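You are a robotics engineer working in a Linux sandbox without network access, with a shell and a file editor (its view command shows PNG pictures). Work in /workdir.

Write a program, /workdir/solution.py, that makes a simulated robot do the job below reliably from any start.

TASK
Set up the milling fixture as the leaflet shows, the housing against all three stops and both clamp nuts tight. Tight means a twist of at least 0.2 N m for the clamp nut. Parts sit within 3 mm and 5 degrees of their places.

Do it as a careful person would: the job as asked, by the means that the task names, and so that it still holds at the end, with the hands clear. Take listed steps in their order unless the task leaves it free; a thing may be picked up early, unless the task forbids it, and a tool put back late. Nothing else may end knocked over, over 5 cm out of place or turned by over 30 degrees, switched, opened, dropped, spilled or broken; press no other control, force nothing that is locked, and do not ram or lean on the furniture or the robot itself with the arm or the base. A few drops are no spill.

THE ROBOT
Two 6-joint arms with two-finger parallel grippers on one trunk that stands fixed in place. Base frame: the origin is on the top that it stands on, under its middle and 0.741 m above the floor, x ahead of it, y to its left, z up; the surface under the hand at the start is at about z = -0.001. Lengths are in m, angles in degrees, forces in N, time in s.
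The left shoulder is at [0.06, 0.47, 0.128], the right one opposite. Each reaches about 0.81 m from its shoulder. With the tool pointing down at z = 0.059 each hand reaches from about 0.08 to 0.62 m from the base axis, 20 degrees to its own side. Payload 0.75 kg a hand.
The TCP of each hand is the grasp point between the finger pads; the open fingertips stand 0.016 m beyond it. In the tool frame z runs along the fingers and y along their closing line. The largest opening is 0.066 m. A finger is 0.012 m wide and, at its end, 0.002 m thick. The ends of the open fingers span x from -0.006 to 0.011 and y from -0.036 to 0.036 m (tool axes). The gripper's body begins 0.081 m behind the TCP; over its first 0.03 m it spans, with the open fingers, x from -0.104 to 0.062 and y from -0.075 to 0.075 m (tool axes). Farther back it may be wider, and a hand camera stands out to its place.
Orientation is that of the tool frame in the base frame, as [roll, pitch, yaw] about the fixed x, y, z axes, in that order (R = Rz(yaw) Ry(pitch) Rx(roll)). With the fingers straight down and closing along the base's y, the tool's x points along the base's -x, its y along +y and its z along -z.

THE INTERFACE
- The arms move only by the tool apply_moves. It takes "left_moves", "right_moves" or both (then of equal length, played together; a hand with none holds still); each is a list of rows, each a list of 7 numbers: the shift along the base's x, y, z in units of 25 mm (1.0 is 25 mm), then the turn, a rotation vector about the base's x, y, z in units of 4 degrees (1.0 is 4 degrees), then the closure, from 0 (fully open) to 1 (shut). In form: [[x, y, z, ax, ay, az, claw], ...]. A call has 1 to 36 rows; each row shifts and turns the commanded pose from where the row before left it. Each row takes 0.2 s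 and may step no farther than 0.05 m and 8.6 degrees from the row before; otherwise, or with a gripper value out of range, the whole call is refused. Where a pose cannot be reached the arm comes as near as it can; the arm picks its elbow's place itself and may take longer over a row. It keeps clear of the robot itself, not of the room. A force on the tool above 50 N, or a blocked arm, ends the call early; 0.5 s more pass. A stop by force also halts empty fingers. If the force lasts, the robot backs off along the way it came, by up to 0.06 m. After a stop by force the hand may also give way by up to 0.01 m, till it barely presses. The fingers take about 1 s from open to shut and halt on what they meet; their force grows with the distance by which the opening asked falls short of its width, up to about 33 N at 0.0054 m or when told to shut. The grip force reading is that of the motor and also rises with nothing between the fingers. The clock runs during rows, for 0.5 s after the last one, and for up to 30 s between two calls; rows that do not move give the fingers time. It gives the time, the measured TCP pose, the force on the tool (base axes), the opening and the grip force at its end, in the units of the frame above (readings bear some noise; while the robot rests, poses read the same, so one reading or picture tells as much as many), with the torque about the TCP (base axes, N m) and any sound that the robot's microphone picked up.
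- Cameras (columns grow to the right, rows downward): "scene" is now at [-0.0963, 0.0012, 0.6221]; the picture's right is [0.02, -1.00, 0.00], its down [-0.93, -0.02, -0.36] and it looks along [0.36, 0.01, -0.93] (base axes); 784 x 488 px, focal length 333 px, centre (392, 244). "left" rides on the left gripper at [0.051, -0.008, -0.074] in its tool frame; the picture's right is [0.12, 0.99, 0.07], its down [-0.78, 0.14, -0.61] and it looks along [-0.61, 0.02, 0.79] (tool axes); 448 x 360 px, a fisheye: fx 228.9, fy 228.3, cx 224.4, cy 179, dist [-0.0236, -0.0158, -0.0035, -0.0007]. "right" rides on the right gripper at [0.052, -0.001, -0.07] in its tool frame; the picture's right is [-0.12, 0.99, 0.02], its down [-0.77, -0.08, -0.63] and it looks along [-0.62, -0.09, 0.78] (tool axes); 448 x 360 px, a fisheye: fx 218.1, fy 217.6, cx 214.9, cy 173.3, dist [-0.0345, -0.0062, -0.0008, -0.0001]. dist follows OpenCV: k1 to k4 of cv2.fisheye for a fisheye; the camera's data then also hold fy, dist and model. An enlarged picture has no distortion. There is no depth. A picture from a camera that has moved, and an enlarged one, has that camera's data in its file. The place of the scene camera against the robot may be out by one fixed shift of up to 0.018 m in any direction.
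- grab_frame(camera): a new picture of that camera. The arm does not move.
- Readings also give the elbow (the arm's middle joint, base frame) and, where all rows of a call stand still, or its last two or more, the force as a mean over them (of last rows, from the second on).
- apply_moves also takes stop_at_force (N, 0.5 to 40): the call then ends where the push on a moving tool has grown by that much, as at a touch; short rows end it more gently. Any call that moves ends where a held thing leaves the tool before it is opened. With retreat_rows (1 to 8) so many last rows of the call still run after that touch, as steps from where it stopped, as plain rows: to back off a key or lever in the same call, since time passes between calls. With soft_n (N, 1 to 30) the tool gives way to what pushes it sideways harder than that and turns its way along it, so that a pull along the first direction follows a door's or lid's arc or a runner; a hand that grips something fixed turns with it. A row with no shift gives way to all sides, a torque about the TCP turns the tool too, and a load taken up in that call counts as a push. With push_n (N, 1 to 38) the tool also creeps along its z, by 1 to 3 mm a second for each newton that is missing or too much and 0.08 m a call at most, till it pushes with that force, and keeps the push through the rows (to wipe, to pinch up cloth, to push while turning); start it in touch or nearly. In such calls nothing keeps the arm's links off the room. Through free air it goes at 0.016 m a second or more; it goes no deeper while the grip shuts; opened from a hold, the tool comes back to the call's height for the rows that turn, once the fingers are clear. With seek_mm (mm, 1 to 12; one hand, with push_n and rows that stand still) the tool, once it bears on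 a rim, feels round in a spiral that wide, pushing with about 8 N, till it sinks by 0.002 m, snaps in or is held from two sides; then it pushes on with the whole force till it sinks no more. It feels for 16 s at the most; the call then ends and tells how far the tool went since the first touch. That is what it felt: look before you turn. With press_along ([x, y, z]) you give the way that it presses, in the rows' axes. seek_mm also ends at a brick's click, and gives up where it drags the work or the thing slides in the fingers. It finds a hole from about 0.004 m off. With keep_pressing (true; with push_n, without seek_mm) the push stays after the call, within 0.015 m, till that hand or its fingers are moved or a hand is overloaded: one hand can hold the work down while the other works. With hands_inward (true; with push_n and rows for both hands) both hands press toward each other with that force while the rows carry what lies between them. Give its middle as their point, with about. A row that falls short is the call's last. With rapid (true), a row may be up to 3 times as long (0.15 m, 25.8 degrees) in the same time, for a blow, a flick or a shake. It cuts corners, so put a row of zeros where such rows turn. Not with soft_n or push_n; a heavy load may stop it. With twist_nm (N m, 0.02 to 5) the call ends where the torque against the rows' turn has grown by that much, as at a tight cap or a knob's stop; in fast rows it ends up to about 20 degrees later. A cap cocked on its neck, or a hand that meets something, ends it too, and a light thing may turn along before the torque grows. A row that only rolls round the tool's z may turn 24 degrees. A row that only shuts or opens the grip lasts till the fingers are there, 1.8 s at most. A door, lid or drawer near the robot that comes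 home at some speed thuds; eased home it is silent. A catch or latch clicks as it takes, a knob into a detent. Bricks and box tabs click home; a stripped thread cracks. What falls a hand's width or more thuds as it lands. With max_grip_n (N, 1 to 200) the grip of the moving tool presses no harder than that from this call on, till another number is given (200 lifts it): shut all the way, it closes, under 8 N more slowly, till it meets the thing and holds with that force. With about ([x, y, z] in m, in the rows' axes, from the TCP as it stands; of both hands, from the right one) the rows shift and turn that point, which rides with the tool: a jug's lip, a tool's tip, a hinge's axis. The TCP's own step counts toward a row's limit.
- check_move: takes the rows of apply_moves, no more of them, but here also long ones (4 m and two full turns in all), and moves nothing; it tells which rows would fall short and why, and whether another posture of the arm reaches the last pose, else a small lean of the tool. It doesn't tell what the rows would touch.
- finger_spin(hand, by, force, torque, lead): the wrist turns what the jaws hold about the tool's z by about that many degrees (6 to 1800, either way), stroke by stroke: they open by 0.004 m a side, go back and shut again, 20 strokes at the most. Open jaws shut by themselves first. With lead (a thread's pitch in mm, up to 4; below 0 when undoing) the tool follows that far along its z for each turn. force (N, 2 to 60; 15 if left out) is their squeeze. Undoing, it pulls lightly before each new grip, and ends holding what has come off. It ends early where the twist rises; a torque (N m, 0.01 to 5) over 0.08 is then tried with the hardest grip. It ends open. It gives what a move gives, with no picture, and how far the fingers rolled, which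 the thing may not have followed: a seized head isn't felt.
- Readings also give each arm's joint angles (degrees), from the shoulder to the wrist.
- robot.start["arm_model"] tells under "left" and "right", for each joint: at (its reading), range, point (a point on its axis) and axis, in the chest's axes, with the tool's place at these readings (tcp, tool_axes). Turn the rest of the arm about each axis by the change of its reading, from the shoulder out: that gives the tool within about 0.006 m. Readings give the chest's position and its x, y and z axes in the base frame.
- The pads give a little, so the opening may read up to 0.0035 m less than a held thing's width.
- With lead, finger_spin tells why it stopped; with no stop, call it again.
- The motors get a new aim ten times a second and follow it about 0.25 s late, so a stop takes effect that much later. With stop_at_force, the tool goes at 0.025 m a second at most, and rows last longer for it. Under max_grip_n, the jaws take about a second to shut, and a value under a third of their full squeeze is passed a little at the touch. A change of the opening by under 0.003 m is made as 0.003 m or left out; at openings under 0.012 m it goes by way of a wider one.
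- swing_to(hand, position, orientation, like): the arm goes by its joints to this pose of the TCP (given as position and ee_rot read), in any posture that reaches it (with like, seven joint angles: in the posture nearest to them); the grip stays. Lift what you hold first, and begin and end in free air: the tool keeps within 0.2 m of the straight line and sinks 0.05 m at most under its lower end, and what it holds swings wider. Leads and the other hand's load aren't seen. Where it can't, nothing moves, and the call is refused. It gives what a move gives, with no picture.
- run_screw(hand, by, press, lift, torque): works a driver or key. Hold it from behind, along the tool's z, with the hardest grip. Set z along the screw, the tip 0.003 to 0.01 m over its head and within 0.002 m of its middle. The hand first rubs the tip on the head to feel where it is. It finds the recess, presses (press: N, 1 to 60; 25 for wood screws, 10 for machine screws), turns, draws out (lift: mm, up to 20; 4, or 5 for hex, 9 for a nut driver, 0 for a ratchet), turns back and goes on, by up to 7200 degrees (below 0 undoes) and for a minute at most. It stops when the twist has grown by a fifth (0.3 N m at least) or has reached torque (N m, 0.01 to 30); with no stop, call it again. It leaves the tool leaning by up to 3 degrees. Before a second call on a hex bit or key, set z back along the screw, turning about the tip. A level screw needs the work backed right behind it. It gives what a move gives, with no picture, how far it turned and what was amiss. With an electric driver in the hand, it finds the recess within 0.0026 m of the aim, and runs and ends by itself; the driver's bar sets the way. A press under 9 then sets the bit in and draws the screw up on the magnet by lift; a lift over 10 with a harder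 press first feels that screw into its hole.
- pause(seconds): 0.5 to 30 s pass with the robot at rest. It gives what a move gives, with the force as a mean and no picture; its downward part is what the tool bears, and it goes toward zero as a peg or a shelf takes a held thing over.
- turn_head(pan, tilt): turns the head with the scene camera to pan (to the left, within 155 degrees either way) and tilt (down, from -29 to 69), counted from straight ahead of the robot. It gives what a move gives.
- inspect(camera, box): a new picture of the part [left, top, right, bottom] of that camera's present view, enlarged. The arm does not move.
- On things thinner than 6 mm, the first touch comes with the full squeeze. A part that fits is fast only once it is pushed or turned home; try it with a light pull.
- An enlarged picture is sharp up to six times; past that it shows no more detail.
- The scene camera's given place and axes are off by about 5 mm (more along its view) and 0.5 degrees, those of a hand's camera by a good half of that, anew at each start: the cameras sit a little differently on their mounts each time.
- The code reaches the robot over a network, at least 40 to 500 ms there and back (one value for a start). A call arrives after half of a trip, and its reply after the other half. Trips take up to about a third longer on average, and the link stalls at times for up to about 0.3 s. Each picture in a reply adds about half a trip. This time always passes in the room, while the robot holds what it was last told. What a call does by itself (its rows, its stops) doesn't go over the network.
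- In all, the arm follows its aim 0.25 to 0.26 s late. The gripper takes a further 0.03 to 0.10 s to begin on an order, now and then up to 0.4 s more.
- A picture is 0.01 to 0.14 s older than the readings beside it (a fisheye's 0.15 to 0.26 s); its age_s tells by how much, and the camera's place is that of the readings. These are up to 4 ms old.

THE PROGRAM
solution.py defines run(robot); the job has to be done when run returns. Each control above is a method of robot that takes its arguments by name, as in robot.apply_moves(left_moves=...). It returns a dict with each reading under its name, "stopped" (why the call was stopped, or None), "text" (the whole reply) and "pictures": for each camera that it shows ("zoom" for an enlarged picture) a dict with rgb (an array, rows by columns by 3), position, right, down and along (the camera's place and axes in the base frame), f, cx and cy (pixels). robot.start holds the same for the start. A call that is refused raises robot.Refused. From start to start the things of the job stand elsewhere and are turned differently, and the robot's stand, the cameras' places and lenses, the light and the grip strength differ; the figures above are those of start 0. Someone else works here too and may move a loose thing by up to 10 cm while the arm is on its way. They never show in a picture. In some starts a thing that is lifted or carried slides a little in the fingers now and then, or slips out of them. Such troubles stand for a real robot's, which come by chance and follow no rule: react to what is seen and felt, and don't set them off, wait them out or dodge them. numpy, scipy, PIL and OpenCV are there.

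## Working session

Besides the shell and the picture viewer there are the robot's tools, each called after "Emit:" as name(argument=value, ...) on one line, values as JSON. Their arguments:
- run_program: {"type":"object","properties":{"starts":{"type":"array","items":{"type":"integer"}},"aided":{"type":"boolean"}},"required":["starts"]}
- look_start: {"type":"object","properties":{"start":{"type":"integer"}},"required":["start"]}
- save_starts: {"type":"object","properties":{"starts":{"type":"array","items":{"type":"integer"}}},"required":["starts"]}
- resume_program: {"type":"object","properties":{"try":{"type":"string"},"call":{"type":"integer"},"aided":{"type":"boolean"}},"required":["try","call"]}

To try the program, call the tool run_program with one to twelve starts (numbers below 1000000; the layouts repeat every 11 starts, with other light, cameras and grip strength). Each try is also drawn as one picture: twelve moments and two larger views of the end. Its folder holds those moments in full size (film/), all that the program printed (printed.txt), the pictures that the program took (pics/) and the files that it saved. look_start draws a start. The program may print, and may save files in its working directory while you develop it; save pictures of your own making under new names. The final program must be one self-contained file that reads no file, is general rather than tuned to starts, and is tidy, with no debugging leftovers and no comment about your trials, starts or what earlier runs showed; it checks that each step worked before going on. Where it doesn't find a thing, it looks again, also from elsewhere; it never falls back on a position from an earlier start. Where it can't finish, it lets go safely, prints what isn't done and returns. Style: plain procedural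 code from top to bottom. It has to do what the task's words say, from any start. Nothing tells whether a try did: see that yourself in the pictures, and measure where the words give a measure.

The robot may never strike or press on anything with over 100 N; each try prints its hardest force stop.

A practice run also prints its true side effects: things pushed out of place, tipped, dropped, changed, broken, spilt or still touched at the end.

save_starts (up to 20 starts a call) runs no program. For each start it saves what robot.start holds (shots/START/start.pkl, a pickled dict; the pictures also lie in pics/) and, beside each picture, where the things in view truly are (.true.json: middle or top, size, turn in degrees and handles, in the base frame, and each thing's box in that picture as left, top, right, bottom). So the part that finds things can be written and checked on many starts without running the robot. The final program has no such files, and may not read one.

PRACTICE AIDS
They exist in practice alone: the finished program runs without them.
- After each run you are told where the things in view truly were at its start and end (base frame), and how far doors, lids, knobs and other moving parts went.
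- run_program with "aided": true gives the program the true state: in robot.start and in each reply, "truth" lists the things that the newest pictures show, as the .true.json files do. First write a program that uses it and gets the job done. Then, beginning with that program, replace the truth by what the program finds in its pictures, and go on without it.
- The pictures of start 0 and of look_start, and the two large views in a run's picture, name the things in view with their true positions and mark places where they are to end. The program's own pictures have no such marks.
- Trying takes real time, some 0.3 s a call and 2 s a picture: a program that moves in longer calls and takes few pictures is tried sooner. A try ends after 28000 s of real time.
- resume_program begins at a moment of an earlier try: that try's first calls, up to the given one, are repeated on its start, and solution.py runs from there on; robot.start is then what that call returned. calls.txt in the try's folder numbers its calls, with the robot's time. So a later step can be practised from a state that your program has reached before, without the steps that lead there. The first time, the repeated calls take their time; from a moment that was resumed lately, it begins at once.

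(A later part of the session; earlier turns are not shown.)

```bash
cd /workdir && sed -n 878,895p solution.py; echo ......; sed -n 1160,1520p solution.py
```

```text
    gaze = turn @ rot_y(-45 if distance > 250 and outward < 20 else -12)[:, 2]
    goal = pose(aim - gaze * distance - turn @ arm["mount"][:3, 3], turn)
    goal[2, 3] = max(goal[2, 3], 130)
    for _ in range(12):
        if leeway(arm, goal) > 0 and clearance(job, goal, 66) > 15:
            break
        goal = shifted(goal, unit(np.array([250, arm["shoulder"][1] / 2, 200]) - goal[:3, 3]) * 15)
    move(arm, [goal])
    play(arm, [arm["command"]])
    view = hand_view(arm, apply(job["plate"], (HOLES * [1.15, 1.4, 1]) * job["scale"]))
    seen = sight_plate(view, job["plate"], job["scale"])
    if seen:
        arm["sights"].append((arm["joints"], seen[0], sight_weight(seen[1])))
        arm["grey"] = plate_grey(job, view)


def look_at_fingers(arm):
    """Find the empty fingers in the hand's own picture, which tells how its camera sits."""
......
        length = norm(b - a) / job["scale"]
        if length < 74:
            frame = scaled(pose(a, rot_z(heading(b - a))), job["scale"])
            job["racks"].append(([cuboid(-34, length + 34, -24, 24, -RACK_HEIGHT, 0, 99)], frame))


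# ---------------------------------------------------------------- choosing grips and ways

# Leans of the hand against a part's axis, and the further ones that serve to raise a fallen part.
LEANS = [0, -12, 12, -24, 24, -36, 36]
SLANTS = [side * lean for lean in (41, 49, 60, 75, 90, 105, 120, 131, 139, 160) for side in (-1, 1)] + [180]


def lifted_off(job, arm, T, pull):
    """Poses that lead from T up over everything on the table, and by the given distance toward an easy reach."""
    rise = max(0, job["table"] + (150 if arm["held"] else 125) - apply(T, FINGERTIPS)[2])
    straight = rise
    while straight > 0 and leeway(arm, shifted(T, UP * straight)) < 0:
        straight -= 10
    inward = (arm["shoulder"] - T[:3, 3]) * [1, 1, 0]
    return [shifted(T, UP * max(straight, 0)), shifted(T, UP * rise + unit(inward) * np.clip(norm(inward) - 290, -pull, pull))]


def clear_way(job, arm, goal):
    """The poses on the plainest way to a goal that keeps the hand clear of everything."""
    here, around = tool_pose(arm), bodies(job)
    width = max(arm["width"], WIDEST * (1 - arm["claw"]))

    def room(T):
        return min(hand_gaps(job, T, width, around).min(), 10 * leeway(arm, T) + 25)

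    enough, best = min(14, room(here) - 1, room(goal) - 1), (-np.inf, None)
    for pulls in sorted(itertools.product((0, 50, 120, 200), repeat=2), key=sum):
        way = [here, *lifted_off(job, arm, here, pulls[0]), *lifted_off(job, arm, goal, pulls[1])[::-1], goal]
        way = [b for a, b in zip([pose()] + way, way) if np.abs(a - b).max() > .01]
        least = min((room(T) for a, b in zip(way, way[1:]) for T in route(arm, a, b, 30)), default=enough)
        best = max(best, (least, way), key=lambda entry: entry[0])
        if least >= enough:
            break
    return best[1][1:-1]


def travel(job, arm, goal):
    """Take the hand to a pose; where the arm falls short, plan anew from there. Tells whether it arrived."""
    for _ in range(3):
        if move(arm, clear_way(job, arm, goal), 40) and move(arm, [goal], 20, rest=2):
            return True
        if arm["reply"]["stopped"]:
            break
    return False


def park(job, arm):
    if norm((tool_pose(arm) - parking_pose(arm))[:3, 3]) > 40:
        travel(job, arm, parking_pose(arm))


def grip_pose(job, kind, along, lean):
    """The tool in an upright part's frame, closing along its y and leaning about that line."""
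    height = SHAPES[kind]["grip_height"] * job["scale"] + 5 * (np.cos(lean * DEG) + abs(np.sin(lean * DEG)))
    return pose((along * job["scale"], 0, height), rot_y(180 + lean)) @ pose(-PADS)


def grips_on(job, kind, fallen):
    """The tool's poses in a part's frame. A fallen part may be taken from all round its waist, and crosswise too."""
    form = SHAPES[kind]
    grips = [grip_pose(job, kind, along, lean) for along in form["grips"] for lean in LEANS]
    turns = [rot_y(180 + lean) for lean in SLANTS]
    turns += [turn @ rot_y(lean) for turn in form["crosswise"] for lean in ([0] if form["round"] else LEANS + SLANTS)]
    for turn in turns if fallen else []:
        height = form["middle"][2] if abs(turn[2, 1]) > .5 else form["waist"]
        grips.append(pose(UP * (height * job["scale"] - 2 * turn[2, 2]), turn) @ pose(-PADS - 2 * UP))
    return grips + [grip @ pose(2 * FINGERTIPS * [1, 0, 0], rot_z(180)) for grip in grips if not form["round"]]


def opening(span, spare):
    return min(WIDEST, span + spare)


def awkwardness(job, arm, T, width, around):
    """What speaks against working at a tool pose: a stretched or folded arm, and things close to the hand."""
    if min(leeway(arm, T), leeway(arm, shifted(T, UP * 45))) < 0:
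        return np.inf
    q, gaps = joints_for(arm, T), hand_gaps(job, T, width, around)
    if gaps.min() < 0:
        return np.inf
    failures = sum(norm(to_vector(inv(T) @ U)) < 25 for U in job["failed"])
    return ((np.maximum(0, 12 - gaps) ** 2).sum() / 25 + (max(0, 55 - q[2]) / 15) ** 2 + (max(0, q[2] - 140) / 6) ** 2
            + (q[5] / 150) ** 4 + (q[3] / 40) ** 2 + 6 * failures)


def holds(job, thing, seat, grips):
    """The ways in which either hand can hold a part at a seat or, with no seat given, where it is."""
    form, T, ways = SHAPES[thing["kind"]], seat_pose(job, seat) if seat else thing["pose"], []
    around = bodies_near(job, thing, T)
    spins = [T @ pose(rotation=rot_z(spin)) for spin in range(0, 360, 15 if form["round"] else 360)]
    for arm, (number, grip), held in itertools.product(job["arms"], enumerate(grips), spins):
        tool = held @ grip
        if abs(tool[2, 1]) > .3 or tool[2, 2] > -.55:
            continue
        span = np.ptp(form["corners"] @ grip[:3, 1]) * job["scale"]
        cost = (awkwardness(job, arm, tool, opening(span, 12), around) + (angle_between(tool[:3, 2], -UP) / 22) ** 2
                + (tool[2, 1] / .12) ** 2 + (apply(grip, PADS)[0] / 12) ** 2 + 6 * abs(grip[2, 1]))
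        if cost < np.inf:
            ways.append({"cost": cost, "arm": arm, "seat": seat, "pose": held, "grip": grip, "span": span,
                         "manner": (arm["side"], number)})
    return ways


def make_way(job, arm):
    for other in job["arms"]:
        if other is not arm:
            park(job, other)


def cramped(job, hold):
    """Ask the robot, once, whether the arm meets its own body at a hold or close to it. Gives that as a cost."""
    if "cramped" not in hold:
        arm, T = hold["arm"], hold["pose"] @ hold["grip"]
        make_way(job, arm)
        inward = unit((arm["shoulder"] - T[:3, 3]) * [1, 1, 0])
        high, *low = (joints_for(arm, shifted(T, step)) for step in (60 * UP, 40 * UP, -3 * UP, 9 * inward - 6 * UP))
        rows = rows_for(arm, [forward(arm, q - sag(q)) for q in (*np.linspace(arm["joints"], high, 5)[1:], *low)])
        short = arm["robot"].check_move(**{arm["side"] + "_moves": rows})["text"].split("(")[0]
        hold["cramped"] = np.inf if str(len(rows) - 1) in short else 15 * (str(len(rows)) in short)
    return hold["cramped"]


def best_carry(job, starts, ends):
    """The least awkward pair of holds, at the start and at the end, with the same hand and grip."""
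    pairs = [(a["cost"] + b["cost"], a, b) for a in starts for b in ends if a["manner"] == b["manner"]]
    best = {"cost": np.inf}
    for cost, a, b in sorted(pairs, key=lambda pair: pair[0]):
        for hold in (a, b):
            cost += cramped(job, hold) if cost < best["cost"] else 0
        if cost < best["cost"]:
            best = {"cost": cost, "arm": a["arm"], "grip": a["grip"], "seat": b["seat"], "from": a, "to": b}
    return best


def stroke_holds(job, thing, seat):
    """The nearer hand's holds on a nut at its seat, in the order of the longest clockwise stroke that it has room for."""
    def roll(hold):
        return joints_for(arm, hold["pose"] @ hold["grip"])[5]

    arm = min(job["arms"], key=lambda arm: norm(arm["shoulder"] - seat_pose(job, seat)[:3, 3]))
    free = sorted((hold for hold in holds(job, thing, seat, [grip_pose(job, "nut", 0, 0)])
                   if hold["arm"] is arm and abs(roll(hold)) < 160 and cramped(job, hold) < np.inf), key=roll)
    return list(max(np.split(free, np.flatnonzero(np.diff([roll(hold) for hold in free]) > 20) + 1), key=len))


def free_spots(job, thing, y):
    """A few places on the table near the given y that have room for a part, in the plate's frame."""
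    spots = ground((60, y - 160), (380, y + 161), 12) + UP * (job["table"] + 5)
    rim = (spots[:, None] + np.r_[ring(SHAPES[thing["kind"]]["size"] / 2, 0)[::2], [[0, 0, 0]]]).reshape(-1, 3)
    room = np.min([distances(rim, *body) for body in bodies(job, thing)], axis=0).reshape(len(spots), -1).min(1)
    drawback = np.abs(spots[:, 1] - y) / 8 + np.abs(spots[:, 0] - 200) / 20 - room
    chosen = []
    for spot in spots[room > 0][np.argsort(drawback[room > 0])]:
        if len(chosen) < 4 and all(norm(spot - other) > 45 for other in chosen):
            chosen.append(spot)
    return [apply(inv(job["plate"]), spot)[:2] / job["scale"] for spot in chosen]


def stopovers(job, thing):
    """Seats at which a part can be left for another grip or the other hand; a fallen one may be laid down anew."""
    kind, form = thing["kind"], SHAPES[thing["kind"]]
    seats = [(*hole, 0) for hole in HOLES[10:] if form["round"] and form["pegged"]]
    spots, tumbles = free_spots(job, thing, 0), [(0, 0)]
    if not upright(thing["pose"]):
        spots += free_spots(job, thing, 190 * np.sign(thing["pose"][1, 3]))
        tumbles += [tumble for tumble in form["tumbles"] if tumble[0] % 90 == 0]
    for spot, tumble in itertools.product(spots, tumbles):
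        yaws = range(0, 360, 45 if shows_turn(form, tumbled(*tumble)) else 360)
        seats += [(*spot, resting_height(kind, tumble) - PLATE_HEIGHT, yaw, *tumble) for yaw in yaws]
    return [seat for seat in seats if all(other["seat"] != seat for other in job["things"])]


def by_stopovers(job, thing, grips, ends):
    """The holds at all stopovers, each with the cost of the best way on from there to one of the ends."""
    stops = {seat: holds(job, thing, seat, grips) for seat in stopovers(job, thing)}
    between = []
    for _ in range(3):
        togo = {hold["manner"]: hold["cost"] for hold in sorted(ends + between, key=lambda hold: -hold["cost"])}
        between = []
        for seat, ways in stops.items():
            onward = min((hold["cost"] + togo.get(hold["manner"], np.inf) for hold in ways), default=np.inf)
            on_its_pegs = SHAPES[thing["kind"]]["pegged"] and seat[4:] == (0, 0)
            between += [dict(hold, cost=hold["cost"] + onward + 5 + 20 * on_its_pegs) for hold in ways]
    return between


def plan_carry(job, thing, seat):
    """The next carry that takes a part toward its seat, straight or by stopovers; None if there is none."""
    grips = grips_on(job, thing["kind"], not upright(thing["pose"]))
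    starts = [arm["hold"] for arm in job["arms"] if arm["held"] is thing] or holds(job, thing, None, grips)
    stroke = stroke_holds(job, thing, seat) if thing["kind"] == "nut" else []
    ends = stroke[:max(1, len(stroke) - 14)] if thing["kind"] == "nut" else holds(job, thing, seat, grips)
    best = best_carry(job, starts, ends)
    if starts and best["cost"] > 30:
        best = best_carry(job, starts, ends + by_stopovers(job, thing, grips, ends))
    if best["cost"] == np.inf:
        return None
    back = inv(seat_pose(job, best["seat"]))
    return dict(best, spin=back @ best["to"]["pose"], stroke=[back @ hold["pose"] for hold in stroke])


def plan_push(job, thing):
    """The stroke of the shut fingertips that best takes a part toward more room; None if there is none."""
    arm, around = job["arms"][int(thing["pose"][1, 3] < 0)], bodies_near(job, thing, thing["pose"])
    corners = apply(thing["pose"], SHAPES[thing["kind"]]["corners"] * job["scale"])
    middle, pushes = middle_of(job, thing["kind"], thing["pose"]), []
    for way in ring(1, 0)[::2]:
        room = [min(distances(corners + way * length, *body).min() for body in around) for length in (0, 15, 30, 45)]
        gain = room[-1] + min(norm((middle + way * 45 - arm["shoulder"])[:2]), 220)
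        rear = corners[corners @ way < (corners @ way).min() + 3].mean(0)
        tip = np.r_[(rear - 9 * way)[:2], middle[2] - 2]
        if min(room) < min(room[0], 0) - 1.5 or norm((tip - arm["shoulder"])[:2]) < 135:
            continue
        for roll, lean, turn in itertools.product((-25, 0, 25), (-35, 0, 35), (0, 90, 180, 270)):
            start = pose(tip, rot_z(heading(way)) @ rot_x(roll) @ rot_y(180 + lean) @ rot_z(turn)) @ pose(-FINGERTIPS)
            if awkwardness(job, arm, start, 2, around) < np.inf:
                cost = np.mean([awkwardness(job, arm, shifted(start, way * length), 2, around) for length in (0, 25, 50)])
                pushes.append({"cost": cost + abs(np.cross(rear - middle, way)[2]) - gain, "arm": arm, "pose": start,
                               "grip": pose(), "way": way * 50})
    pushes.sort(key=lambda push: push["cost"])
    return next((push for push in pushes[:30] if push["cost"] < np.inf and not cramped(job, push)), None)


# ---------------------------------------------------------------- close looks from the hand

def own_fingers(arm):
    return fingers(arm["width"], [FINGER_END, FINGER_ROOT]), tool_pose(arm)


def view_of(job, arm, kind, T, margin):
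    corners = SHAPES[kind]["corners"] * job["scale"]
    return hand_view(arm, apply(T, box_corners(corners.min(0) - margin, corners.max(0) + margin)))


def look_at(job, arm, thing, reach):
    """Find a part that rests within reach of where it is believed to be, and note its pose.

    Tells whether it is there, and the way round that it was believed to be.
    """
    def best_fit(T):
        others, rough = [own_fingers(arm), *floor_under(T), *bodies(job, thing, racks=False)], []
        for turn in (-8, -4, 0, 4, 8) if shows_turn(form, T) else [0]:
            U = pose(T[:3, 3], rot_z(turn) @ T[:3, :3])
            scores = sweep(view, form, scaled(U, scale), others, shifts, 1)
            rough.append((scores.max(), shifted(U, shifts[scores.argmax()])))
        U = max(rough, key=lambda entry: entry[0])[1]
        return refine([(view, others)], form, U, scale, resting_freedom(form, U, 2, 3, .4), 1.5)

    form, scale = SHAPES[thing["kind"]], job["scale"]
    view = view_of(job, arm, thing["kind"], thing["pose"], reach * .7)
    shifts, middle = ground((-reach, -reach), (reach + .1, reach + .1), 1), form["middle"] * scale
    found, score = best_fit(thing["pose"])
    for turn in [] if thing["examined"] else form["twins"]:
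        if best_fit(thing["pose"] @ pose(middle, turn) @ pose(-middle))[1] > score + .06:
            score = 0
    if score > .38:
        thing["pose"] = found
    else:
        forget(job, thing)
    return score > .38


def forget(job, thing):
    job["last seen"][thing["kind"]] = thing["pose"]
    job["things"] = [other for other in job["things"] if other is not thing]


def grip_freedom(grip, shifts, turns):
    """The freedom of a part in the fingers, from its spread along and about the tool's axes."""
    axes, pads = grip[:3, :3], apply(grip, PADS)
    return np.block([[axes, np.cross(pads, axes.T).T * DEG], [0 * axes, axes]]) * np.r_[shifts, turns]


def fit_held(view, others, form, tool, grip, scale):
    """The pose of a part that was in a grip and may have slid down or swung in it, and how well that fits."""
    def best_fit(turns, across, shifts, tilt):
        steps = np.array([x * tool[:3, 0] - z * UP for x in across for z in np.arange(-5, 14, .7)])
        rough = []
        for turn in turns:
            U = tool @ pose(PADS, rot_y(turn)) @ pose(-PADS) @ inv(grip)
            scores = sweep(view, form, scaled(U, scale), others, steps, .7) - .003 * norm(steps, axis=1)
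            rough.append((scores.max(), shifted(U, steps[scores.argmax()])))
        U = max(rough, key=lambda entry: entry[0])[1]
        freedom = np.c_[grip_freedom(inv(U) @ tool, shifts, (.2, tilt, .3 * (not form["round"]))), on_a_top(U, 0, 0, 2)[:, 2]]
        return refine([(view, others)], form, U, scale, freedom, 1.3)

    slid = best_fit([0], [0], (.06, .15, .05), .3)
    swung = best_fit(range(-24, 25, 3), range(-4, 5), (.5, .3, .05), 1)
    loosely = refine([(view, others)], form, slid[0], scale, np.eye(6)[:, :3] * .6, 1.3)[1]
    return swung if swung[1] > max(slid[1] + .12, loosely + .05) else slid


def look_at_held(job, arm, resting=False):
    """See how the part sits in the fingers, before it is lifted or after. Tells whether it is still there."""
    kind, scale = arm["held"]["kind"], job["scale"]
    form = SHAPES[kind]
    view = view_of(job, arm, kind, tool_pose(arm) @ inv(arm["grip"]), 5)
    tool, others = tool_pose(arm), [own_fingers(arm), *bodies(job)]
    if resting:
        T = tool @ inv(arm["grip"])
        freedom = grip_freedom(arm["grip"], (.6, .5, .1), (.3, .3, 1 - form["round"]))
        T, score = refine([(view, others + floor_under(T))], form, T, scale, freedom, 1.2)
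    else:
        T, score = fit_held(view, others, form, tool, arm["grip"], scale)
    if score > .38:
        arm["grip"] = inv(T) @ tool
    return score > .38


def set_plate(job, plate):
    for thing in job["things"]:
        if thing["seat"]:
            thing["pose"] = plate @ inv(job["plate"]) @ thing["pose"]
    job["plate"] = plate


def look_at_seat(job, arm, seat):
    """Measure the plate anew from close to a seat. Tells whether it is about where it was."""
    others = [own_fingers(arm)] + [body for body in bodies(job) if body[0] is not SHAPES["plate"]["solids"]]
    if arm["held"]:
        others.append(placed(job, arm["held"]["kind"], tool_pose(arm) @ inv(arm["grip"])))
    view = hand_view(arm, apply(job["plate"], ring(95, 0, *seat[:2]) * job["scale"]))
    plate, score = refine([(view, others)], SHAPES["plate"], job["plate"], job["scale"], on_a_top(job["plate"], 2, .5, .5), 3)
    if score > .35:
        set_plate(job, plate)
    return score > .35


# ---------------------------------------------------------------- taking and seating a part

OFF_THE_STOPS = np.array([2.5, -2.5, 0])


def holding(arm):
    return -5 < arm["width"] - arm["hold"]["span"] < 2


def back_off(arm, height):
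    move(arm, [shifted(tool_pose(arm), UP * 14)], 5, touching=True)
    return move(arm, [shifted(tool_pose(arm), UP * (height - 14))], 15, rest=2)


def depth_of(job, kind, T, tool):
    """How far the fingertips are under the top of a part."""
    return apply(T, SHAPES[kind]["corners"] * job["scale"])[:, 2].max() - apply(tool, FINGERTIPS)[2] + 5 * abs(tool[2, 0])


def near_seat(job, thing, seat):
    return upright(thing["pose"]) and norm((thing["pose"] - seat_pose(job, seat))[:3, 3]) < 12


def approach(job, thing, carry):
    """Take the open hand close over a part and look at it. Tells whether it is there."""
    arm, kind, seat = carry["arm"], thing["kind"], thing["meant for"]
    arm["hold"], thing["pose"] = carry["from"], carry["from"]["pose"]
```

```bash
cd /workdir && sed -n 1520,1745p solution.py
```

```text
    arm["hold"], thing["pose"] = carry["from"], carry["from"]["pose"]
    depth = depth_of(job, kind, thing["pose"], thing["pose"] @ carry["grip"])
    arm["claw"] = 1 - opening(arm["hold"]["span"], 14) / WIDEST
    return (travel(job, arm, shifted(thing["pose"] @ carry["grip"], UP * (depth + 30))) and look_at(job, arm, thing, 12)
            and move(arm, [shifted(thing["pose"] @ carry["grip"], UP * (depth + 8))], 10, rest=2)
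            and (not near_seat(job, thing, seat) or look_at_seat(job, arm, seat)) and look_at(job, arm, thing, 4))


def take_hold(job, thing, carry):
    """Grip the part under the hand. Tells whether the hand then holds it."""
    arm, kind = carry["arm"], thing["kind"]
    grasp = thing["pose"] @ carry["grip"]
    depth = depth_of(job, kind, thing["pose"], grasp)
    if (settle(arm, shifted(grasp, UP * (depth + 6)), (1.2, 4))
            and move(arm, [shifted(grasp, UP * 2.5)], 5, stop_at_force=18) and settle(arm, grasp, (.8, .9))):
        set_opening(arm, 0)
    if arm["claw"] < 1 or not holding(arm):
        set_opening(arm, opening(arm["hold"]["span"], 14))
        back_off(arm, depth + 25)
        return False
    slip = to_vector(inv(grasp) @ tool_pose(arm))
    arm.update(held=thing, grip=carry["grip"] @ from_vector(slip * [1, 0, 1, 0, 1, 0]))
    look_at_held(job, arm, resting=True)
    return True


def lead_ins(job, kind, seat):
    """How high over its seat a part comes level with what guides it, and how high the close fit begins."""
    heights = {"housing": (14, 0), "strap": (STUD_TOP - seat[2], STUD_SHOULDER - seat[2]), "nut": (STUD_TOP - seat[2],) * 2}
    return np.array(heights.get(kind, (SHANK_LENGTH, SHANK_LENGTH))) * job["scale"] * (not on_the_table(seat))


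def held_height(arm, goal):
    return (tool_pose(arm) @ inv(arm["grip"]) - goal)[2, 3]


def feel_down(arm, goal, height):
    """Lower the held part till it touches or has sunk to a height over its goal."""
    aim = dipped(arm, tool_pose(arm), 4)
    for _ in range(8):
        aim = dipped(arm, aim, 3)
        moved = move(arm, [aim], 4, touching=True)
        if not moved or held_height(arm, goal) < height or (tool_pose(arm) - aim)[2, 3] + arm["force"][2] / 2 > 7:
            return


def push_home(arm, goal):
    """Press a part that has entered straight down to its seat."""
    for beyond in (1.5, 4, 7):
        aim = shifted(tool_pose(arm), -UP * (held_height(arm, goal) + beyond))
        aim[:2, 3] = (aim + goal @ arm["grip"])[:2, 3] / 2
        move(arm, [aim], 4, touching=True, stop_at_force=22)
        if held_height(arm, goal) < .8:
            return


def bring_down(job, carry):
    """Lift the held part, take it over its seat and lower it there, still in the fingers. Tells whether it went in."""
    arm, seat = carry["arm"], carry["seat"]
    kind = arm["held"]["kind"]
    guide, entry = lead_ins(job, kind, seat)
    spin = shifted(carry["spin"], OFF_THE_STOPS * (kind == "housing"))
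    back_off(arm, 30)
    if not (holding(arm) and travel(job, arm, shifted(seat_pose(job, seat) @ spin @ arm["grip"], UP * max(entry + 30, guide + 25)))):
        return False
    for attempt in range(7):
        if not (holding(arm) and look_at_held(job, arm) and (on_the_table(seat) or look_at_seat(job, arm, seat))):
            return False
        goal = seat_pose(job, seat) @ spin
        if leeway(arm, goal @ arm["grip"]) < -4 or clearance(job, goal @ arm["grip"], arm["width"]) < -3:
            return False
        if attempt == 0:
            move(arm, [shifted(goal @ arm["grip"], UP * (guide + 10))], 8, rest=2)
            continue
        aside = rot_z(heading(tool_pose(arm)[:, 1]) + (0, 0, 0, 90, 270, 0, 180)[attempt])[:, 0] * (attempt > 2)
        over = dipped(arm, shifted(goal @ arm["grip"], UP * (entry - .5) + aside), -5)
        end = apply(inv(arm["grip"]), -UP * entry * SHAPES[kind]["pegged"])
        if guide > entry:
            settle(arm, shifted(goal @ arm["grip"], UP * (guide + 5)), (.8, 2.5), end)
            move(arm, [shifted(over, UP * 2)], 5, stop_at_force=18)
        settle(arm, over, (.45 if entry else 1, 2.2), end, sunk=7)
        if kind == "nut" and entry:
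            feel_down(arm, goal, -NUT_TRAVEL)
            if start_nut(job, carry):
                return holding(arm)
        else:
            feel_down(arm, goal, entry - 3 if entry else -4)
            if entry and held_height(arm, goal) < entry - 2:
                push_home(arm, goal)
            if held_height(arm, goal) < 3.5:
                return holding(arm)
        move(arm, [shifted(tool_pose(arm), UP * 7), shifted(goal @ arm["grip"], UP * (guide + 10))], 5, rest=2)
    return False


def press_to_stops(job, arm, seat):
    """Slide the held housing along its pads to the stops, then push it into their corner with the front finger alone."""
    def press(*beyond):
        move(arm, [shifted(goal, job["plate"][:3, :3] @ beyond)], 2, rest=1, touching=True)

    goal = seat_pose(job, seat) @ arm["grip"]
    goal[2, 3] = tool_pose(arm)[2, 3]
    press(2, 2, -1.5)
    press(-2.5, 3, -1.5)
    set_opening(arm, opening(arm["hold"]["span"], 6))
    press(-3.5, 7.5, 0)
    press(-3, 0, 0)
    job["presses"] += 1


def let_go(job, arm, kind):
    """Take the strain off the hand, open it and draw it up."""
    here = tool_pose(arm)
    move(arm, [here], touching=True)
    set_opening(arm, opening(arm["hold"]["span"], 11))
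    arm["held"] = None
    back_off(arm, depth_of(job, kind, here @ inv(arm["grip"]), here) + 12)


def put_down(job, thing, carry):
    """Seat the held part, let go of it and look at it. Tells whether it is there."""
    arm, seat, kind = carry["arm"], carry["seat"], thing["kind"]
    pressing = kind == "housing" and seat == thing["meant for"]
    if not (pressing and near_seat(job, thing, seat) or bring_down(job, carry)):
        return False
    if pressing:
        press_to_stops(job, arm, seat)
    let_go(job, arm, kind)
    thing["pose"], thing["seat"] = seat_pose(job, seat), None if on_the_table(seat) else seat
    return (on_the_table(seat) or look_at_seat(job, arm, seat)) and look_at(job, arm, thing, 5)


def put_back(job, arm):
    """Set the held part down where it was taken from."""
    thing = arm["held"]
    goal = thing["pose"] @ arm["grip"]
    if any(travel(job, arm, shifted(goal, UP * 45)) for _ in range(3)):
        settle(arm, shifted(goal, UP * 26), (.6, 3))
    move(arm, [shifted(tool_pose(arm), UP * (goal - tool_pose(arm))[2, 3])], 4, stop_at_force=15)
    let_go(job, arm, thing["kind"])


def nudge(job, thing):
    """Push a part that no grip reaches a little way into the open."""
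    push = plan_push(job, thing)
    if push:
        arm, start = push["arm"], push["pose"]
        arm["claw"] = .96
        if (travel(job, arm, shifted(start, UP * 45)) and settle(arm, shifted(start, UP * 25), (1.2, 4))
                and move(arm, [shifted(start, UP * 2.5)], 5, stop_at_force=15) and settle(arm, start, (1.5, 1))):
            move(arm, [shifted(start, push["way"])], 4, stop_at_force=15)
        back_off(arm, 45)
        job["failed"].append(start)


# ---------------------------------------------------------------- the nuts

def stroke_from_here(job, carry, height):
    """Tool poses that turn the held nut clockwise as far as there is room, down its thread from a height over the seat."""
    arm, seat = carry["arm"], seat_pose(job, carry["seat"])
    goals = [seat @ spin @ arm["grip"] for spin in carry["stroke"]]
    rolls = [joints_for(arm, T)[5] - arm["joints"][5] for T in goals]
    return [shifted(T, UP * (height - PITCH * job["scale"] * roll / 360)) for T, roll in zip(goals, rolls) if roll > 5]


def start_nut(job, carry):
    """Turn the nut that rests on its stud and try it with a light pull. Tells whether its thread took."""
    arm, seat = carry["arm"], seat_pose(job, carry["seat"])
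    move(arm, stroke_from_here(job, carry, held_height(arm, seat) - 2.5), touching=True, twist_nm=MOST_TWIST)
    here, height = tool_pose(arm), held_height(arm, seat)
    for rise in (1, 2.5, 4, 5.5):
        move(arm, [shifted(here, UP * rise)], touching=True)
        if held_height(arm, seat) > height + 1.5:
            return not move(arm, [shifted(here, UP * 12)], 3, rest=1, stop_at_force=18)
        if rise > 2 and arm["force"][2] < -10:
            break
    return True


def grip_anew(job, carry, height):
    """Open, turn back and take the nut again. Tells whether the hand holds it."""
    arm, seat = carry["arm"], seat_pose(job, carry["seat"])
    move(arm, [shifted(tool_pose(arm), UP * .5)], touching=True)
    set_opening(arm, opening(arm["hold"]["span"], 14))
    arm["grip"] = shifted(grip_pose(job, "nut", 0, 0), UP * 2)
    goals = [shifted(seat @ spin @ arm["grip"], UP * height) for spin in carry["stroke"]]
    move(arm, [shifted(T, UP) for T in goals[:0:-1] if joints_for(arm, T)[5] < arm["joints"][5]] + goals[:1], rest=1)
    settle(arm, goals[0], (1.2, 1.4))
    set_opening(arm, 0)
    return holding(arm)


def tighten(job, nut, carry):
    """Run the nut down, in short bites once it bears, till it has stood the twist several times. Tells whether that is over."""
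    def gained():
        return np.array(twists) - min(np.median(twists[:9]), .12)

    arm, seat = carry["arm"], seat_pose(job, carry["seat"])
    twists, tight = job["twists"].setdefault(carry["seat"], [0.0]), False
    for _ in range(30):
        height = -min(NUT_TRAVEL, PITCH * (.4 + len(twists) / 8.4)) * job["scale"]
        if tight or len(twists) > 120 or not grip_anew(job, carry, height):
            break
        goals = stroke_from_here(job, carry, held_height(arm, seat))
        while goals and not tight:
            count = 1 if gained()[-2:].max() > TIGHT / 2 else 3
            free = move(arm, goals[:count], touching=True, twist_nm=MOST_TWIST)
            stalled = "torque grew" in (arm["reply"]["stopped"] or "")
            twists.append(MOST_TWIST if stalled else arm["reply"][arm["side"] + "_torque"][2])
            tight = (gained() > TIGHT).sum() >= 5 or (gained()[-2:] > 2 * TIGHT).all()
            astray = norm((tool_pose(arm) @ inv(arm["grip"]) - seat)[:2, 3])
            goals = goals[count:] if free and astray < (2.5 if gained()[-1] > TIGHT / 2 else 4) else []
    let_go(job, arm, "nut")
    nut["pose"] = shifted(seat, UP * height)
    if len(twists) > 120:
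        print("Not done: the fingers slip on a nut before its twist is surely reached.")
    return tight or len(twists) > 120


# ---------------------------------------------------------------- the job

def measure_robot(job, pan, tilt):
    """Find the plate from the head and measure both arms against it. Tells whether that worked."""
    job["robot"].turn_head(pan=pan, tilt=tilt)
    job["lens"] = job["robot"].grab_frame(camera="scene")["pictures"]["scene"]
    job["camera"] = given_camera(job["lens"])
```

```bash
cd /workdir && python3 - <<'E'
import glob,re,cv2,numpy as np
ims=[]
for s in (30,32,26,28):
    fs=sorted(glob.glob(f'runs/033_start{s}/pics/*_zoom.png'),key=lambda f:int(re.findall(r'(\d+)_zoom',f)[0]))
    im=cv2.imread(fs[-1]); im=np.clip(255*(im/255.)**.7,0,255).astype(np.uint8)
    im=cv2.resize(im,None,fx=1.7,fy=1.7,interpolation=cv2.INTER_CUBIC); cv2.putText(im,str(s),(5,25),0,.9,(0,255,255),2); ims.append(im)
cv2.imwrite('v/a.png',np.vstack([np.hstack(ims[i:i+2]) for i in range(0,4,2)]))
E
```

```text
(no output)
```

View /workdir/v/a.png

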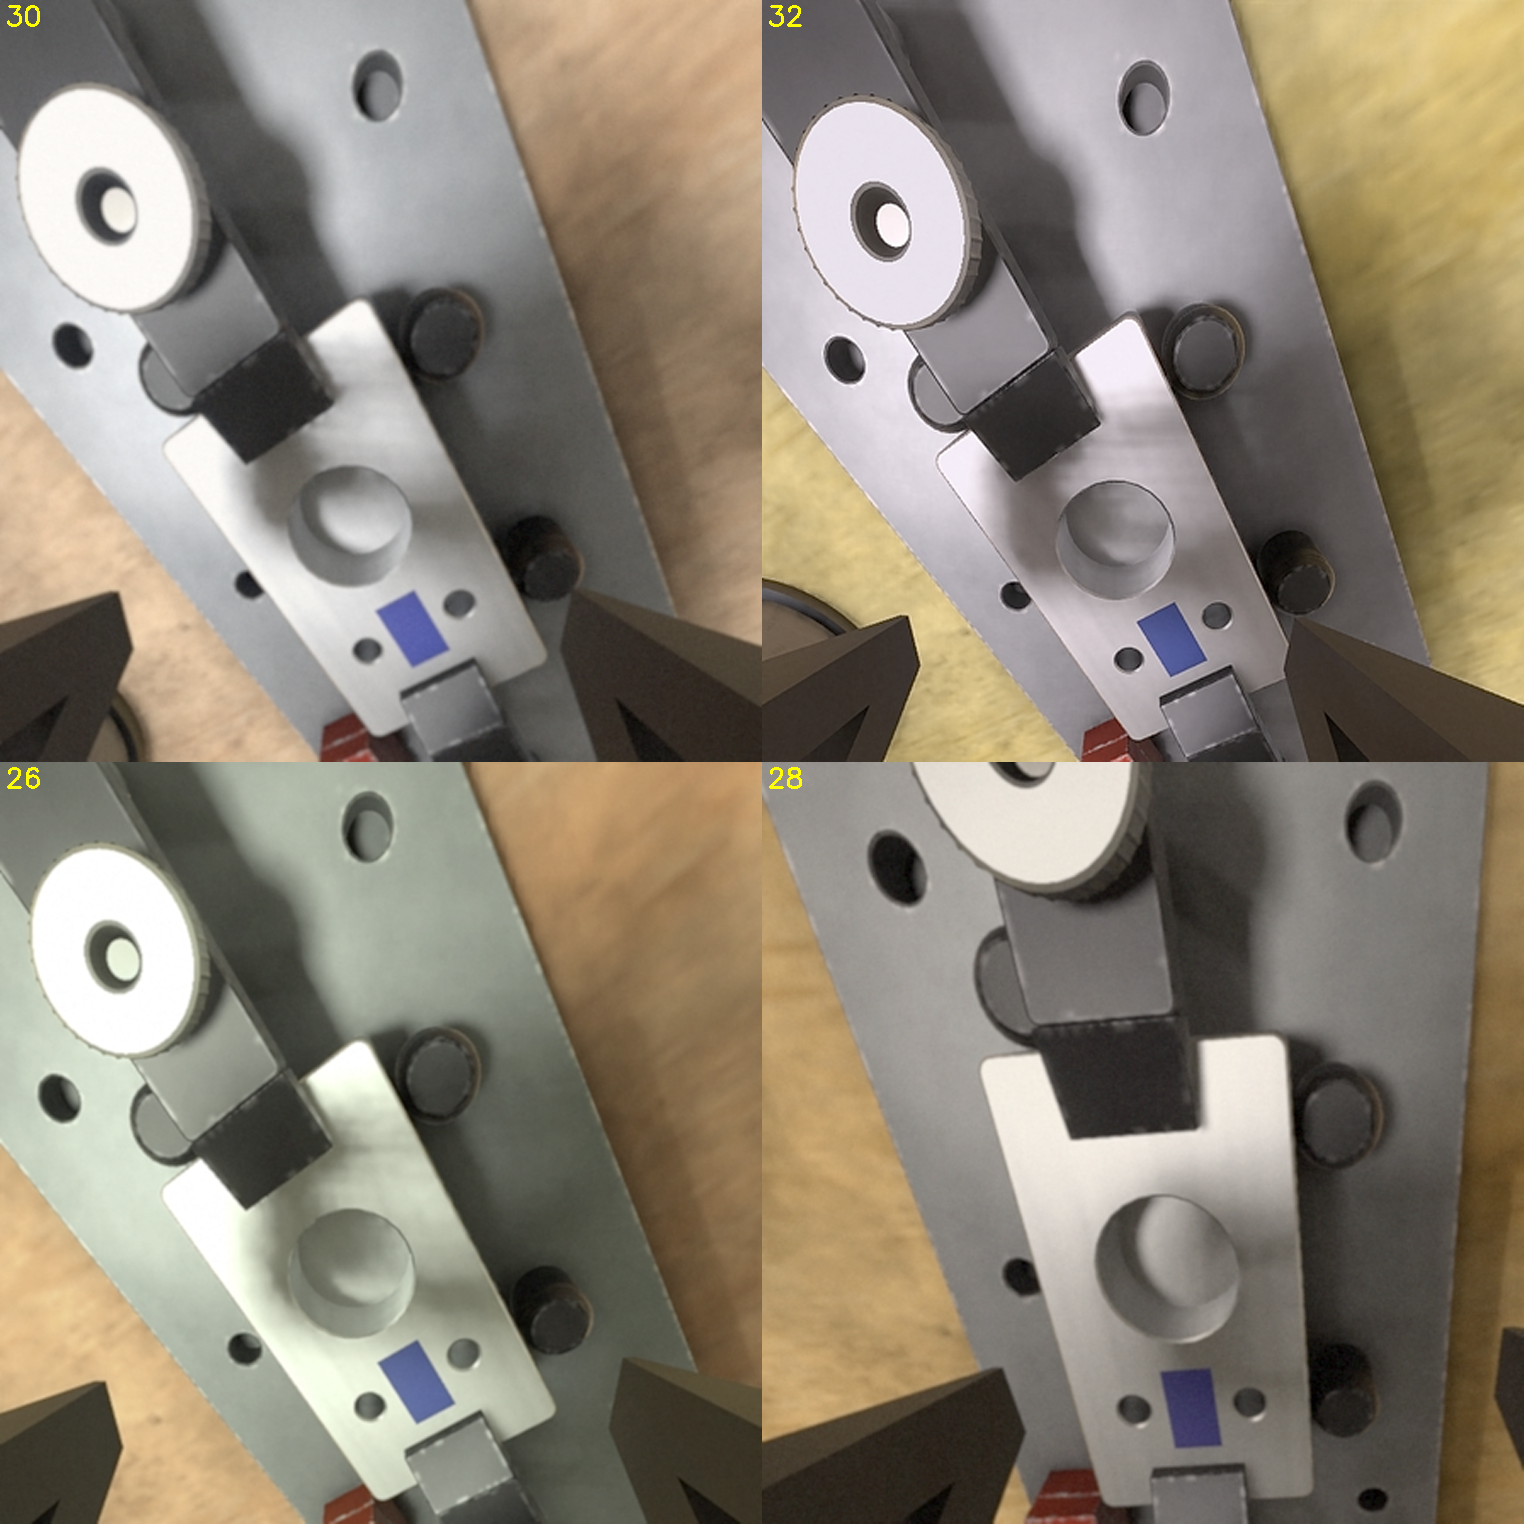

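```bash
cd /workdir && for s in 25 26 27 28 29 30 31 32 33 34 35; do echo == $s; grep -E "placed housing|END gaps" runs/033_start$s/log.txt | tr -s ' ' | cut -c1-170; done; cat t28.py
```

```text
== 25
[419 567s] placed housing [-0.24 0.59 -0.03] -0.19
[658 892s] placed housing [-0.12 0.66 -0.04] -0.05
[658 892s] placed housing [-0.12 0.66 -0.04] -0.05
[1063 1542s] END gaps 1063 -0.31(0.6)[ 0.6 -0.3] -0.37(0.6)[ 0.4 -0.3] 0.21(0.7)[-0.5 -0.8] H [-0.8 0.5 0. ] 0.62 0.80
== 26
[399 516s] placed housing [-1.04 0.68 -0.33] -0.18
[582 728s] placed housing [-0.31 0.3 0.03] -0.01
[582 728s] placed housing [-0.31 0.3 0.03] -0.01
[955 1252s] END gaps 955 -0.04(0.6)[ 0.1 -0.4] 0.24(0.6)[ 0.5 -0.3] 0.05(0.7)[-0.6 -0.2] H [-1. 0. -0.1] 0.63 0.83
== 27
[349 407s] placed housing [-1.23 0.53 -0.08] -0.07
[544 630s] placed housing [-0.88 0.4 0.19] 0.28
[544 630s] placed housing [-0.88 0.4 0.19] 0.28
[936 1196s] END gaps 936 -0.76(0.5)[ 0.3 -0.1] -0.07(0.6)[0.9 0. ] -1.63(0.5)[ 0.8 -0.2] H [-1.1 0.9 -0.5] 0.61 0.82
== 28
[332 350s] placed housing [-0.82 0.61 0.09] -0.13
[534 553s] placed housing [-0.36 0.8 -0.22] 0.10
[534 553s] placed housing [-0.36 0.8 -0.22] 0.10
[872 1059s] END gaps 872 -0.89(0.5)[ 0.3 -0.5] -0.35(0.6)[ 0.2 -0.6] 0.18(0.7)[-0.5 -0.6] H [-0.6 0.6 -0.5] 0.65 0.79
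== 29
[374 532s] placed housing [-0.29 0.48 0.25] -0.23
[592 807s] placed housing [-0.61 0.39 0.02] -0.06
[592 807s] placed housing [-0.61 0.39 0.02] -0.06
[1008 1460s] END gaps 1008 -0.07(0.6)[ 0.1 -0.4] -0.56(0.5)[-0. -0.6] -0.04(0.7)[-0.5 -0.3] H [-1.1 0.3 0.2] 0.65 0.78
== 30
[323 370s] placed housing [-1.05 -1.14 0.27] 0.32
[331 376s] placed housing [-1.1 -0.74 0.54] 0.16
[349 398s] placed housing [-1.21 0.46 0.48] 0.34
[555 625s] placed housing [-1.09 0.26 0.25] 0.49
[555 625s] placed housing [-1.09 0.26 0.25] 0.49
[1000 1260s] END gaps 1000 0.75(0.5)[ 0.6 -1.2] 0.19(0.6)[ 0.3 -1. ] 0.30(0.7)[-0.3 -0.9] H [-0.7 -1. 0.6] 0.61 0.72
== 31
[352 391s] placed housing [-1.2 0.15 0.08] 0.22
[559 612s] placed housing [-0.87 0.29 -0.06] -0.07
[559 612s] placed housing [-0.87 0.29 -0.06] -0.07
[928 1132s] END gaps 928 -0.12(0.5)[ 0.6 -0.6] -0.23(0.5)[ 0.6 -0.7] -0.09(0.7)[-0.6 -0.3] H [-1.1 -0. 0.1] 0.59 0.76
== 32
[331 400s] placed housing [-0.95 0.55 -0.06] 0.06
[543 656s] placed housing [-0.61 0.19 -0.02] 0.23
[543 656s] placed housing [-0.61 0.19 -0.02] 0.23
[953 1309s] END gaps 953 0.38(0.6)[ 0.5 -0.5] -0.09(0.6)[ 0.5 -0.4] 0.23(0.7)[-0.3 -0.9] H [-0.7 -0.1 0.4] 0.68 0.84
== 33
[333 394s] placed housing [-0.96 0.53 0.03] 0.14
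[539 633s] placed housing [-0.54 0.35 0.34] 0.39
[539 633s] placed housing [-0.54 0.35 0.34] 0.39
[940 1252s] END gaps 940 -0.64(0.5)[ 0.8 -0.2] -0.31(0.5)[ 0.5 -0.3] -2.05(0.4)[ 0.9 -0.3] H [-1.5 0.7 -0.4] 0.56 0.77
== 34
[333 385s] placed housing [-1.11 0.96 -0.03] 0.04
[561 700s] placed housing [-0.99 0.46 0.27] 0.04
[561 700s] placed housing [-0.99 0.46 0.27] 0.04
[644 796s] placed housing [-0.93 0.53 0.34] 0.12
[644 796s] placed housing [-0.93 0.53 0.34] 0.12
[1096 1436s] END gaps 1096 -0.90(0.6)[ 1. -0.2] -0.19(0.5)[ 0.6 -0.4] -0.69(0.7)[-0.4 -0.5] H [-1.3 0.8 -0.7] 0.55 0.81
== 35
[331 388s] placed housing [-1.11 0.7 -0.23] -0.57
[507 594s] placed housing [-1.03 0.48 -0.4 ] -0.26
[507 594s] placed housing [-1.03 0.48 -0.4 ] -0.26
[869 1134s] END gaps 869 -0.57(0.6)[ 0.4 -0.5] -0.42(0.4)[-0.2 -0.6] -1.37(0.4)[ 0.6 -0.4] H [-1.2 0.4 -0.2] 0.66 0.84
from dev import *
from lib import *
import re,sys
run=sys.argv[1];first=None;ims=[]
def track(v,ref,J,xy,z,r):
    s=J['scale'];u,w=np.meshgrid(np.arange(-r[0],r[0],.25)+xy[0],np.arange(-r[1],r[1],.25)+xy[1])
    px=project(ref,apply(J['plate'],np.dstack([u,w,0*u+z])*s))
    a,b=(sample(x['tone'][...,0].copy(),px) for x in (ref,v))
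    c=cv2.matchTemplate(b,a[14:-14,14:-14],cv2.TM_CCOEFF_NORMED);m=c.max()
    c=cv2.resize(c,None,fx=5,fy=5,interpolation=cv2.INTER_CUBIC);i,j=np.unravel_index(c.argmax(),c.shape)
    return (np.array([j,i])-72)/20,m
for l in open(run+'/log.txt'):
    m=re.search(r'peek (\d+) (.*)',l)
    if not m: continue
    v=lv(run,int(m.group(1)))
    if m.group(2).startswith('stroke -0.'): ref=v;J=v['job'];print('--')
    T=[track(v,ref,J,*a) for a in (((22,0),42,(18,22)),((82,48),0,(12,12)),((82,-48),28,(26,18)),((115,0),54,(18,18)))]
    print(m.group(1),'%-12s'%m.group(2),*['%s %.2f'%(t.round(1),c) for t,c in T]);ims.append(bgr(v,.6))
mont(ims[-6:],'v/a.png',3)
```

```bash
cd /workdir && cat src/dbg.py | sed -n 1,69p; cat x5.py; cat build.py
```

```text
import pickle, time, os
np.set_printoptions(precision=2, suppress=True, linewidth=220)
DBG = {"n": 0, "t": 0.0, "t0": time.time(), "truth": None, "job": None}
def _fmt(a): return " ".join("%.2f" % x if isinstance(x, (float, np.floating)) else str(x) for x in a)
def log(*a):
    with open("log.txt", "a") as f: f.write("[%d %.0fs] %s\n" % (DBG["n"], DBG["t"], _fmt(a)))
def trace(*a): log("   .", *a)
def keep_view(view, arm):
    view["id"] = DBG["n"]
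    os.makedirs("views", exist_ok=True)
    d = {k: v for k, v in view.items() if k not in ("rgb", "tone")}
    d["png"] = cv2.imencode(".png", view["rgb"])[1]
    if arm: d.update(joints=arm["joints"], side=arm["side"], mount=arm["mount"], errors=arm["errors"], held=arm.get("held"))
    job = DBG["job"]
    if job: d["job"] = {k: v for k, v in job.items() if k not in ("robot", "arms", "lens", "sights", "first tones")}
    pickle.dump(d, open("views/%03d.pkl" % DBG["n"], "wb"))
class Spy:
    def __init__(s, r): s.r = r; s.start = r.start; s.Refused = r.Refused; DBG["truth"] = r.start.get("truth")
    def __reduce__(s): return (int, ())
    def __getattr__(s, k):
        def f(**kw):
            out = getattr(s.r, k)(**kw)
            DBG["n"] += 1; DBG["t"] = out.get("t", DBG["t"])
            if out.get("truth"): DBG["truth"] = out["truth"]
            if k != "inspect":
                with open("calls.pkl", "ab") as fh: pickle.dump((DBG["n"], k, kw, {a: b for a, b in out.items() if a != "pictures"}), fh)
            return out
        return f
def truth(name): return [t for t in DBG["truth"] or [] if t["name"] == name]
def checkpoint(job):
    d = {k: v for k, v in job.items() if k not in ("robot", "first tones")}
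    if not os.path.exists("tones.pkl"): pickle.dump({k: v.astype("f2") for k, v in job["first tones"].items()}, open("tones.pkl", "wb"))
    pickle.dump(d, open("ck%d.pkl" % DBG["n"], "wb")); log("checkpoint", DBG["n"])
def restore(job):
    robot = job["robot"]; DBG["job"] = job
    if "arm_model" in robot.start and robot.start.get("t", 0) == 0: return False
    me = os.getcwd().split("start")[-1].split("_")[0]
    run, n = [l.split() for l in open("/workdir/resume.txt") if l.split()[0].endswith("start" + me)][-1]
    job.update(pickle.load(open("/workdir/runs/%s/ck%s.pkl" % (run, n), "rb"))); DBG["n"] = int(n)
    job.setdefault("last seen", {}); [t.setdefault("examined", False) for t in job["things"]]
    for a in job["arms"]: a["robot"] = robot; a.setdefault("grey", job["grey"])
    if os.path.exists("/workdir/runs/%s/tones.pkl" % run): job["first tones"] = pickle.load(open("/workdir/runs/%s/tones.pkl" % run, "rb"))
    return True
TRUE_NAMES = {"housing": "bearing housing", "strap": "strap clamp", "nut": "clamp nut"}
def versus(job, kind, T):
    p = apply(T, SHAPES[kind]["middle"] * job["scale"]); c = truth(TRUE_NAMES.get(kind, kind))
    if not c: return ""
    t = min(c, key=lambda t: norm(np.array(t["centre"]) * 1000 - p))
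    return "TRUE%s tilt %s/%.1f" % ((np.array(t["centre"]) * 1000 - p).round(1), t["tilt"], angle_between(T[:3, 2], UP))
def near_truth(T):
    return [(t["centre"], t.get("yaw"), t["tilt"]) for t in truth("clamp nut") + truth("strap clamp") if norm(np.array(t["centre"][:2]) * 1000 - T[:2, 3]) < 25]
def final_report(job):
    view = scene_view(job, apply(job["plate"], box_corners((-150, -80, 0), (150, 80, 60))))
    seated = [t for t in job["things"] if t["seat"]]
    plate, score = refine([(view, [placed(job, t["kind"], t["pose"]) for t in seated])], SHAPES["plate"], job["plate"], job["scale"], on_a_top(job["plate"], 4, 1), 4)
    set_plate(job, plate); out = []
    for t in seated:
        if t["kind"] in ("housing", "strap"):
            T, sc = refine([(view, [b for b in bodies(job, t) if b[0] is not MAST])], SHAPES[t["kind"]], t["pose"], job["scale"], on_a_top(t["pose"], 2, 2), 2.5)
            out.append("%s %.2f %s" % (t["kind"], sc, to_vector(inv(seat_pose(job, t["seat"])) @ T)[[0, 1, 5]].round(1)))
    log("END real", time.time() - DBG["t0"], "open", len(open_steps(job)), *out)
DROPS = {}
def drop_hook(job, arm, where):
    start = int(os.getcwd().split("start")[-1].split("_")[0]); i = STEPS.index(open_steps(job)[0])
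    if DROPS.get(start, {}).get(i, (None,))[0] == where and i not in job.setdefault("dropped", []):
        job["dropped"].append(i); step, tilt = DROPS[start][i][1:]
        T = shifted(tool_pose(arm), UP * step[2])
        move(arm, [T, shifted(T, [step[0], step[1], 0]) @ pose(PADS, rot_y(tilt)) @ pose(-PADS)], 20); set_opening(arm, 66); move(arm, [shifted(tool_pose(arm), UP * 40)]); set_opening(arm, 0)
        log("DROP HOOK", arm["held"]["kind"])
_advance = advance
def advance(job, thing, seat):
    ok = _advance(job, thing, seat)
    if ok and thing["done"] and thing["kind"] in ("housing", "strap", "nut"): gap_report(job, "after " + thing["kind"])
    return ok
def peek(tag):
    job = DBG["job"]; job.setdefault("peek", apply(job["plate"], box_corners((-75, -68, 10), (140, 68, 30))))
    log("peek", scene_view(job, job["peek"])["id"], tag)
_grip_anew = grip_anew
def grip_anew(job, carry, height):
    peek("stroke %.1f" % height); return _grip_anew(job, carry, height)
_move = move
def move(arm, goals, *a, **k):
    ok = _move(arm, goals, *a, **k)
    if "twist_nm" in k and arm["reply"][arm["side"] + "_torque"][2] > .17: peek("bite %.2f" % arm["reply"][arm["side"] + "_torque"][2])
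    return ok
import sys,glob,re
final='--final' in sys.argv
extra=[a for a in sys.argv[1:] if not a.startswith('--')]
files=sorted(f for f in glob.glob('/workdir/src/?_*.py'))
text='\n\n'.join(open(f).read() for f in files)
if final: text=''.join(l for l in text.splitlines(True) if not l.rstrip().endswith('#DBG'))
else: text+='\n\n'+open('/workdir/src/dbg.py').read()
open('/workdir/lib.py','w').write(text) if not final else None
for e in extra: text+='\n\n'+open(e).read()
compile(text,'solution.py','exec')
open('/workdir/solution.py','w').write(text)
```

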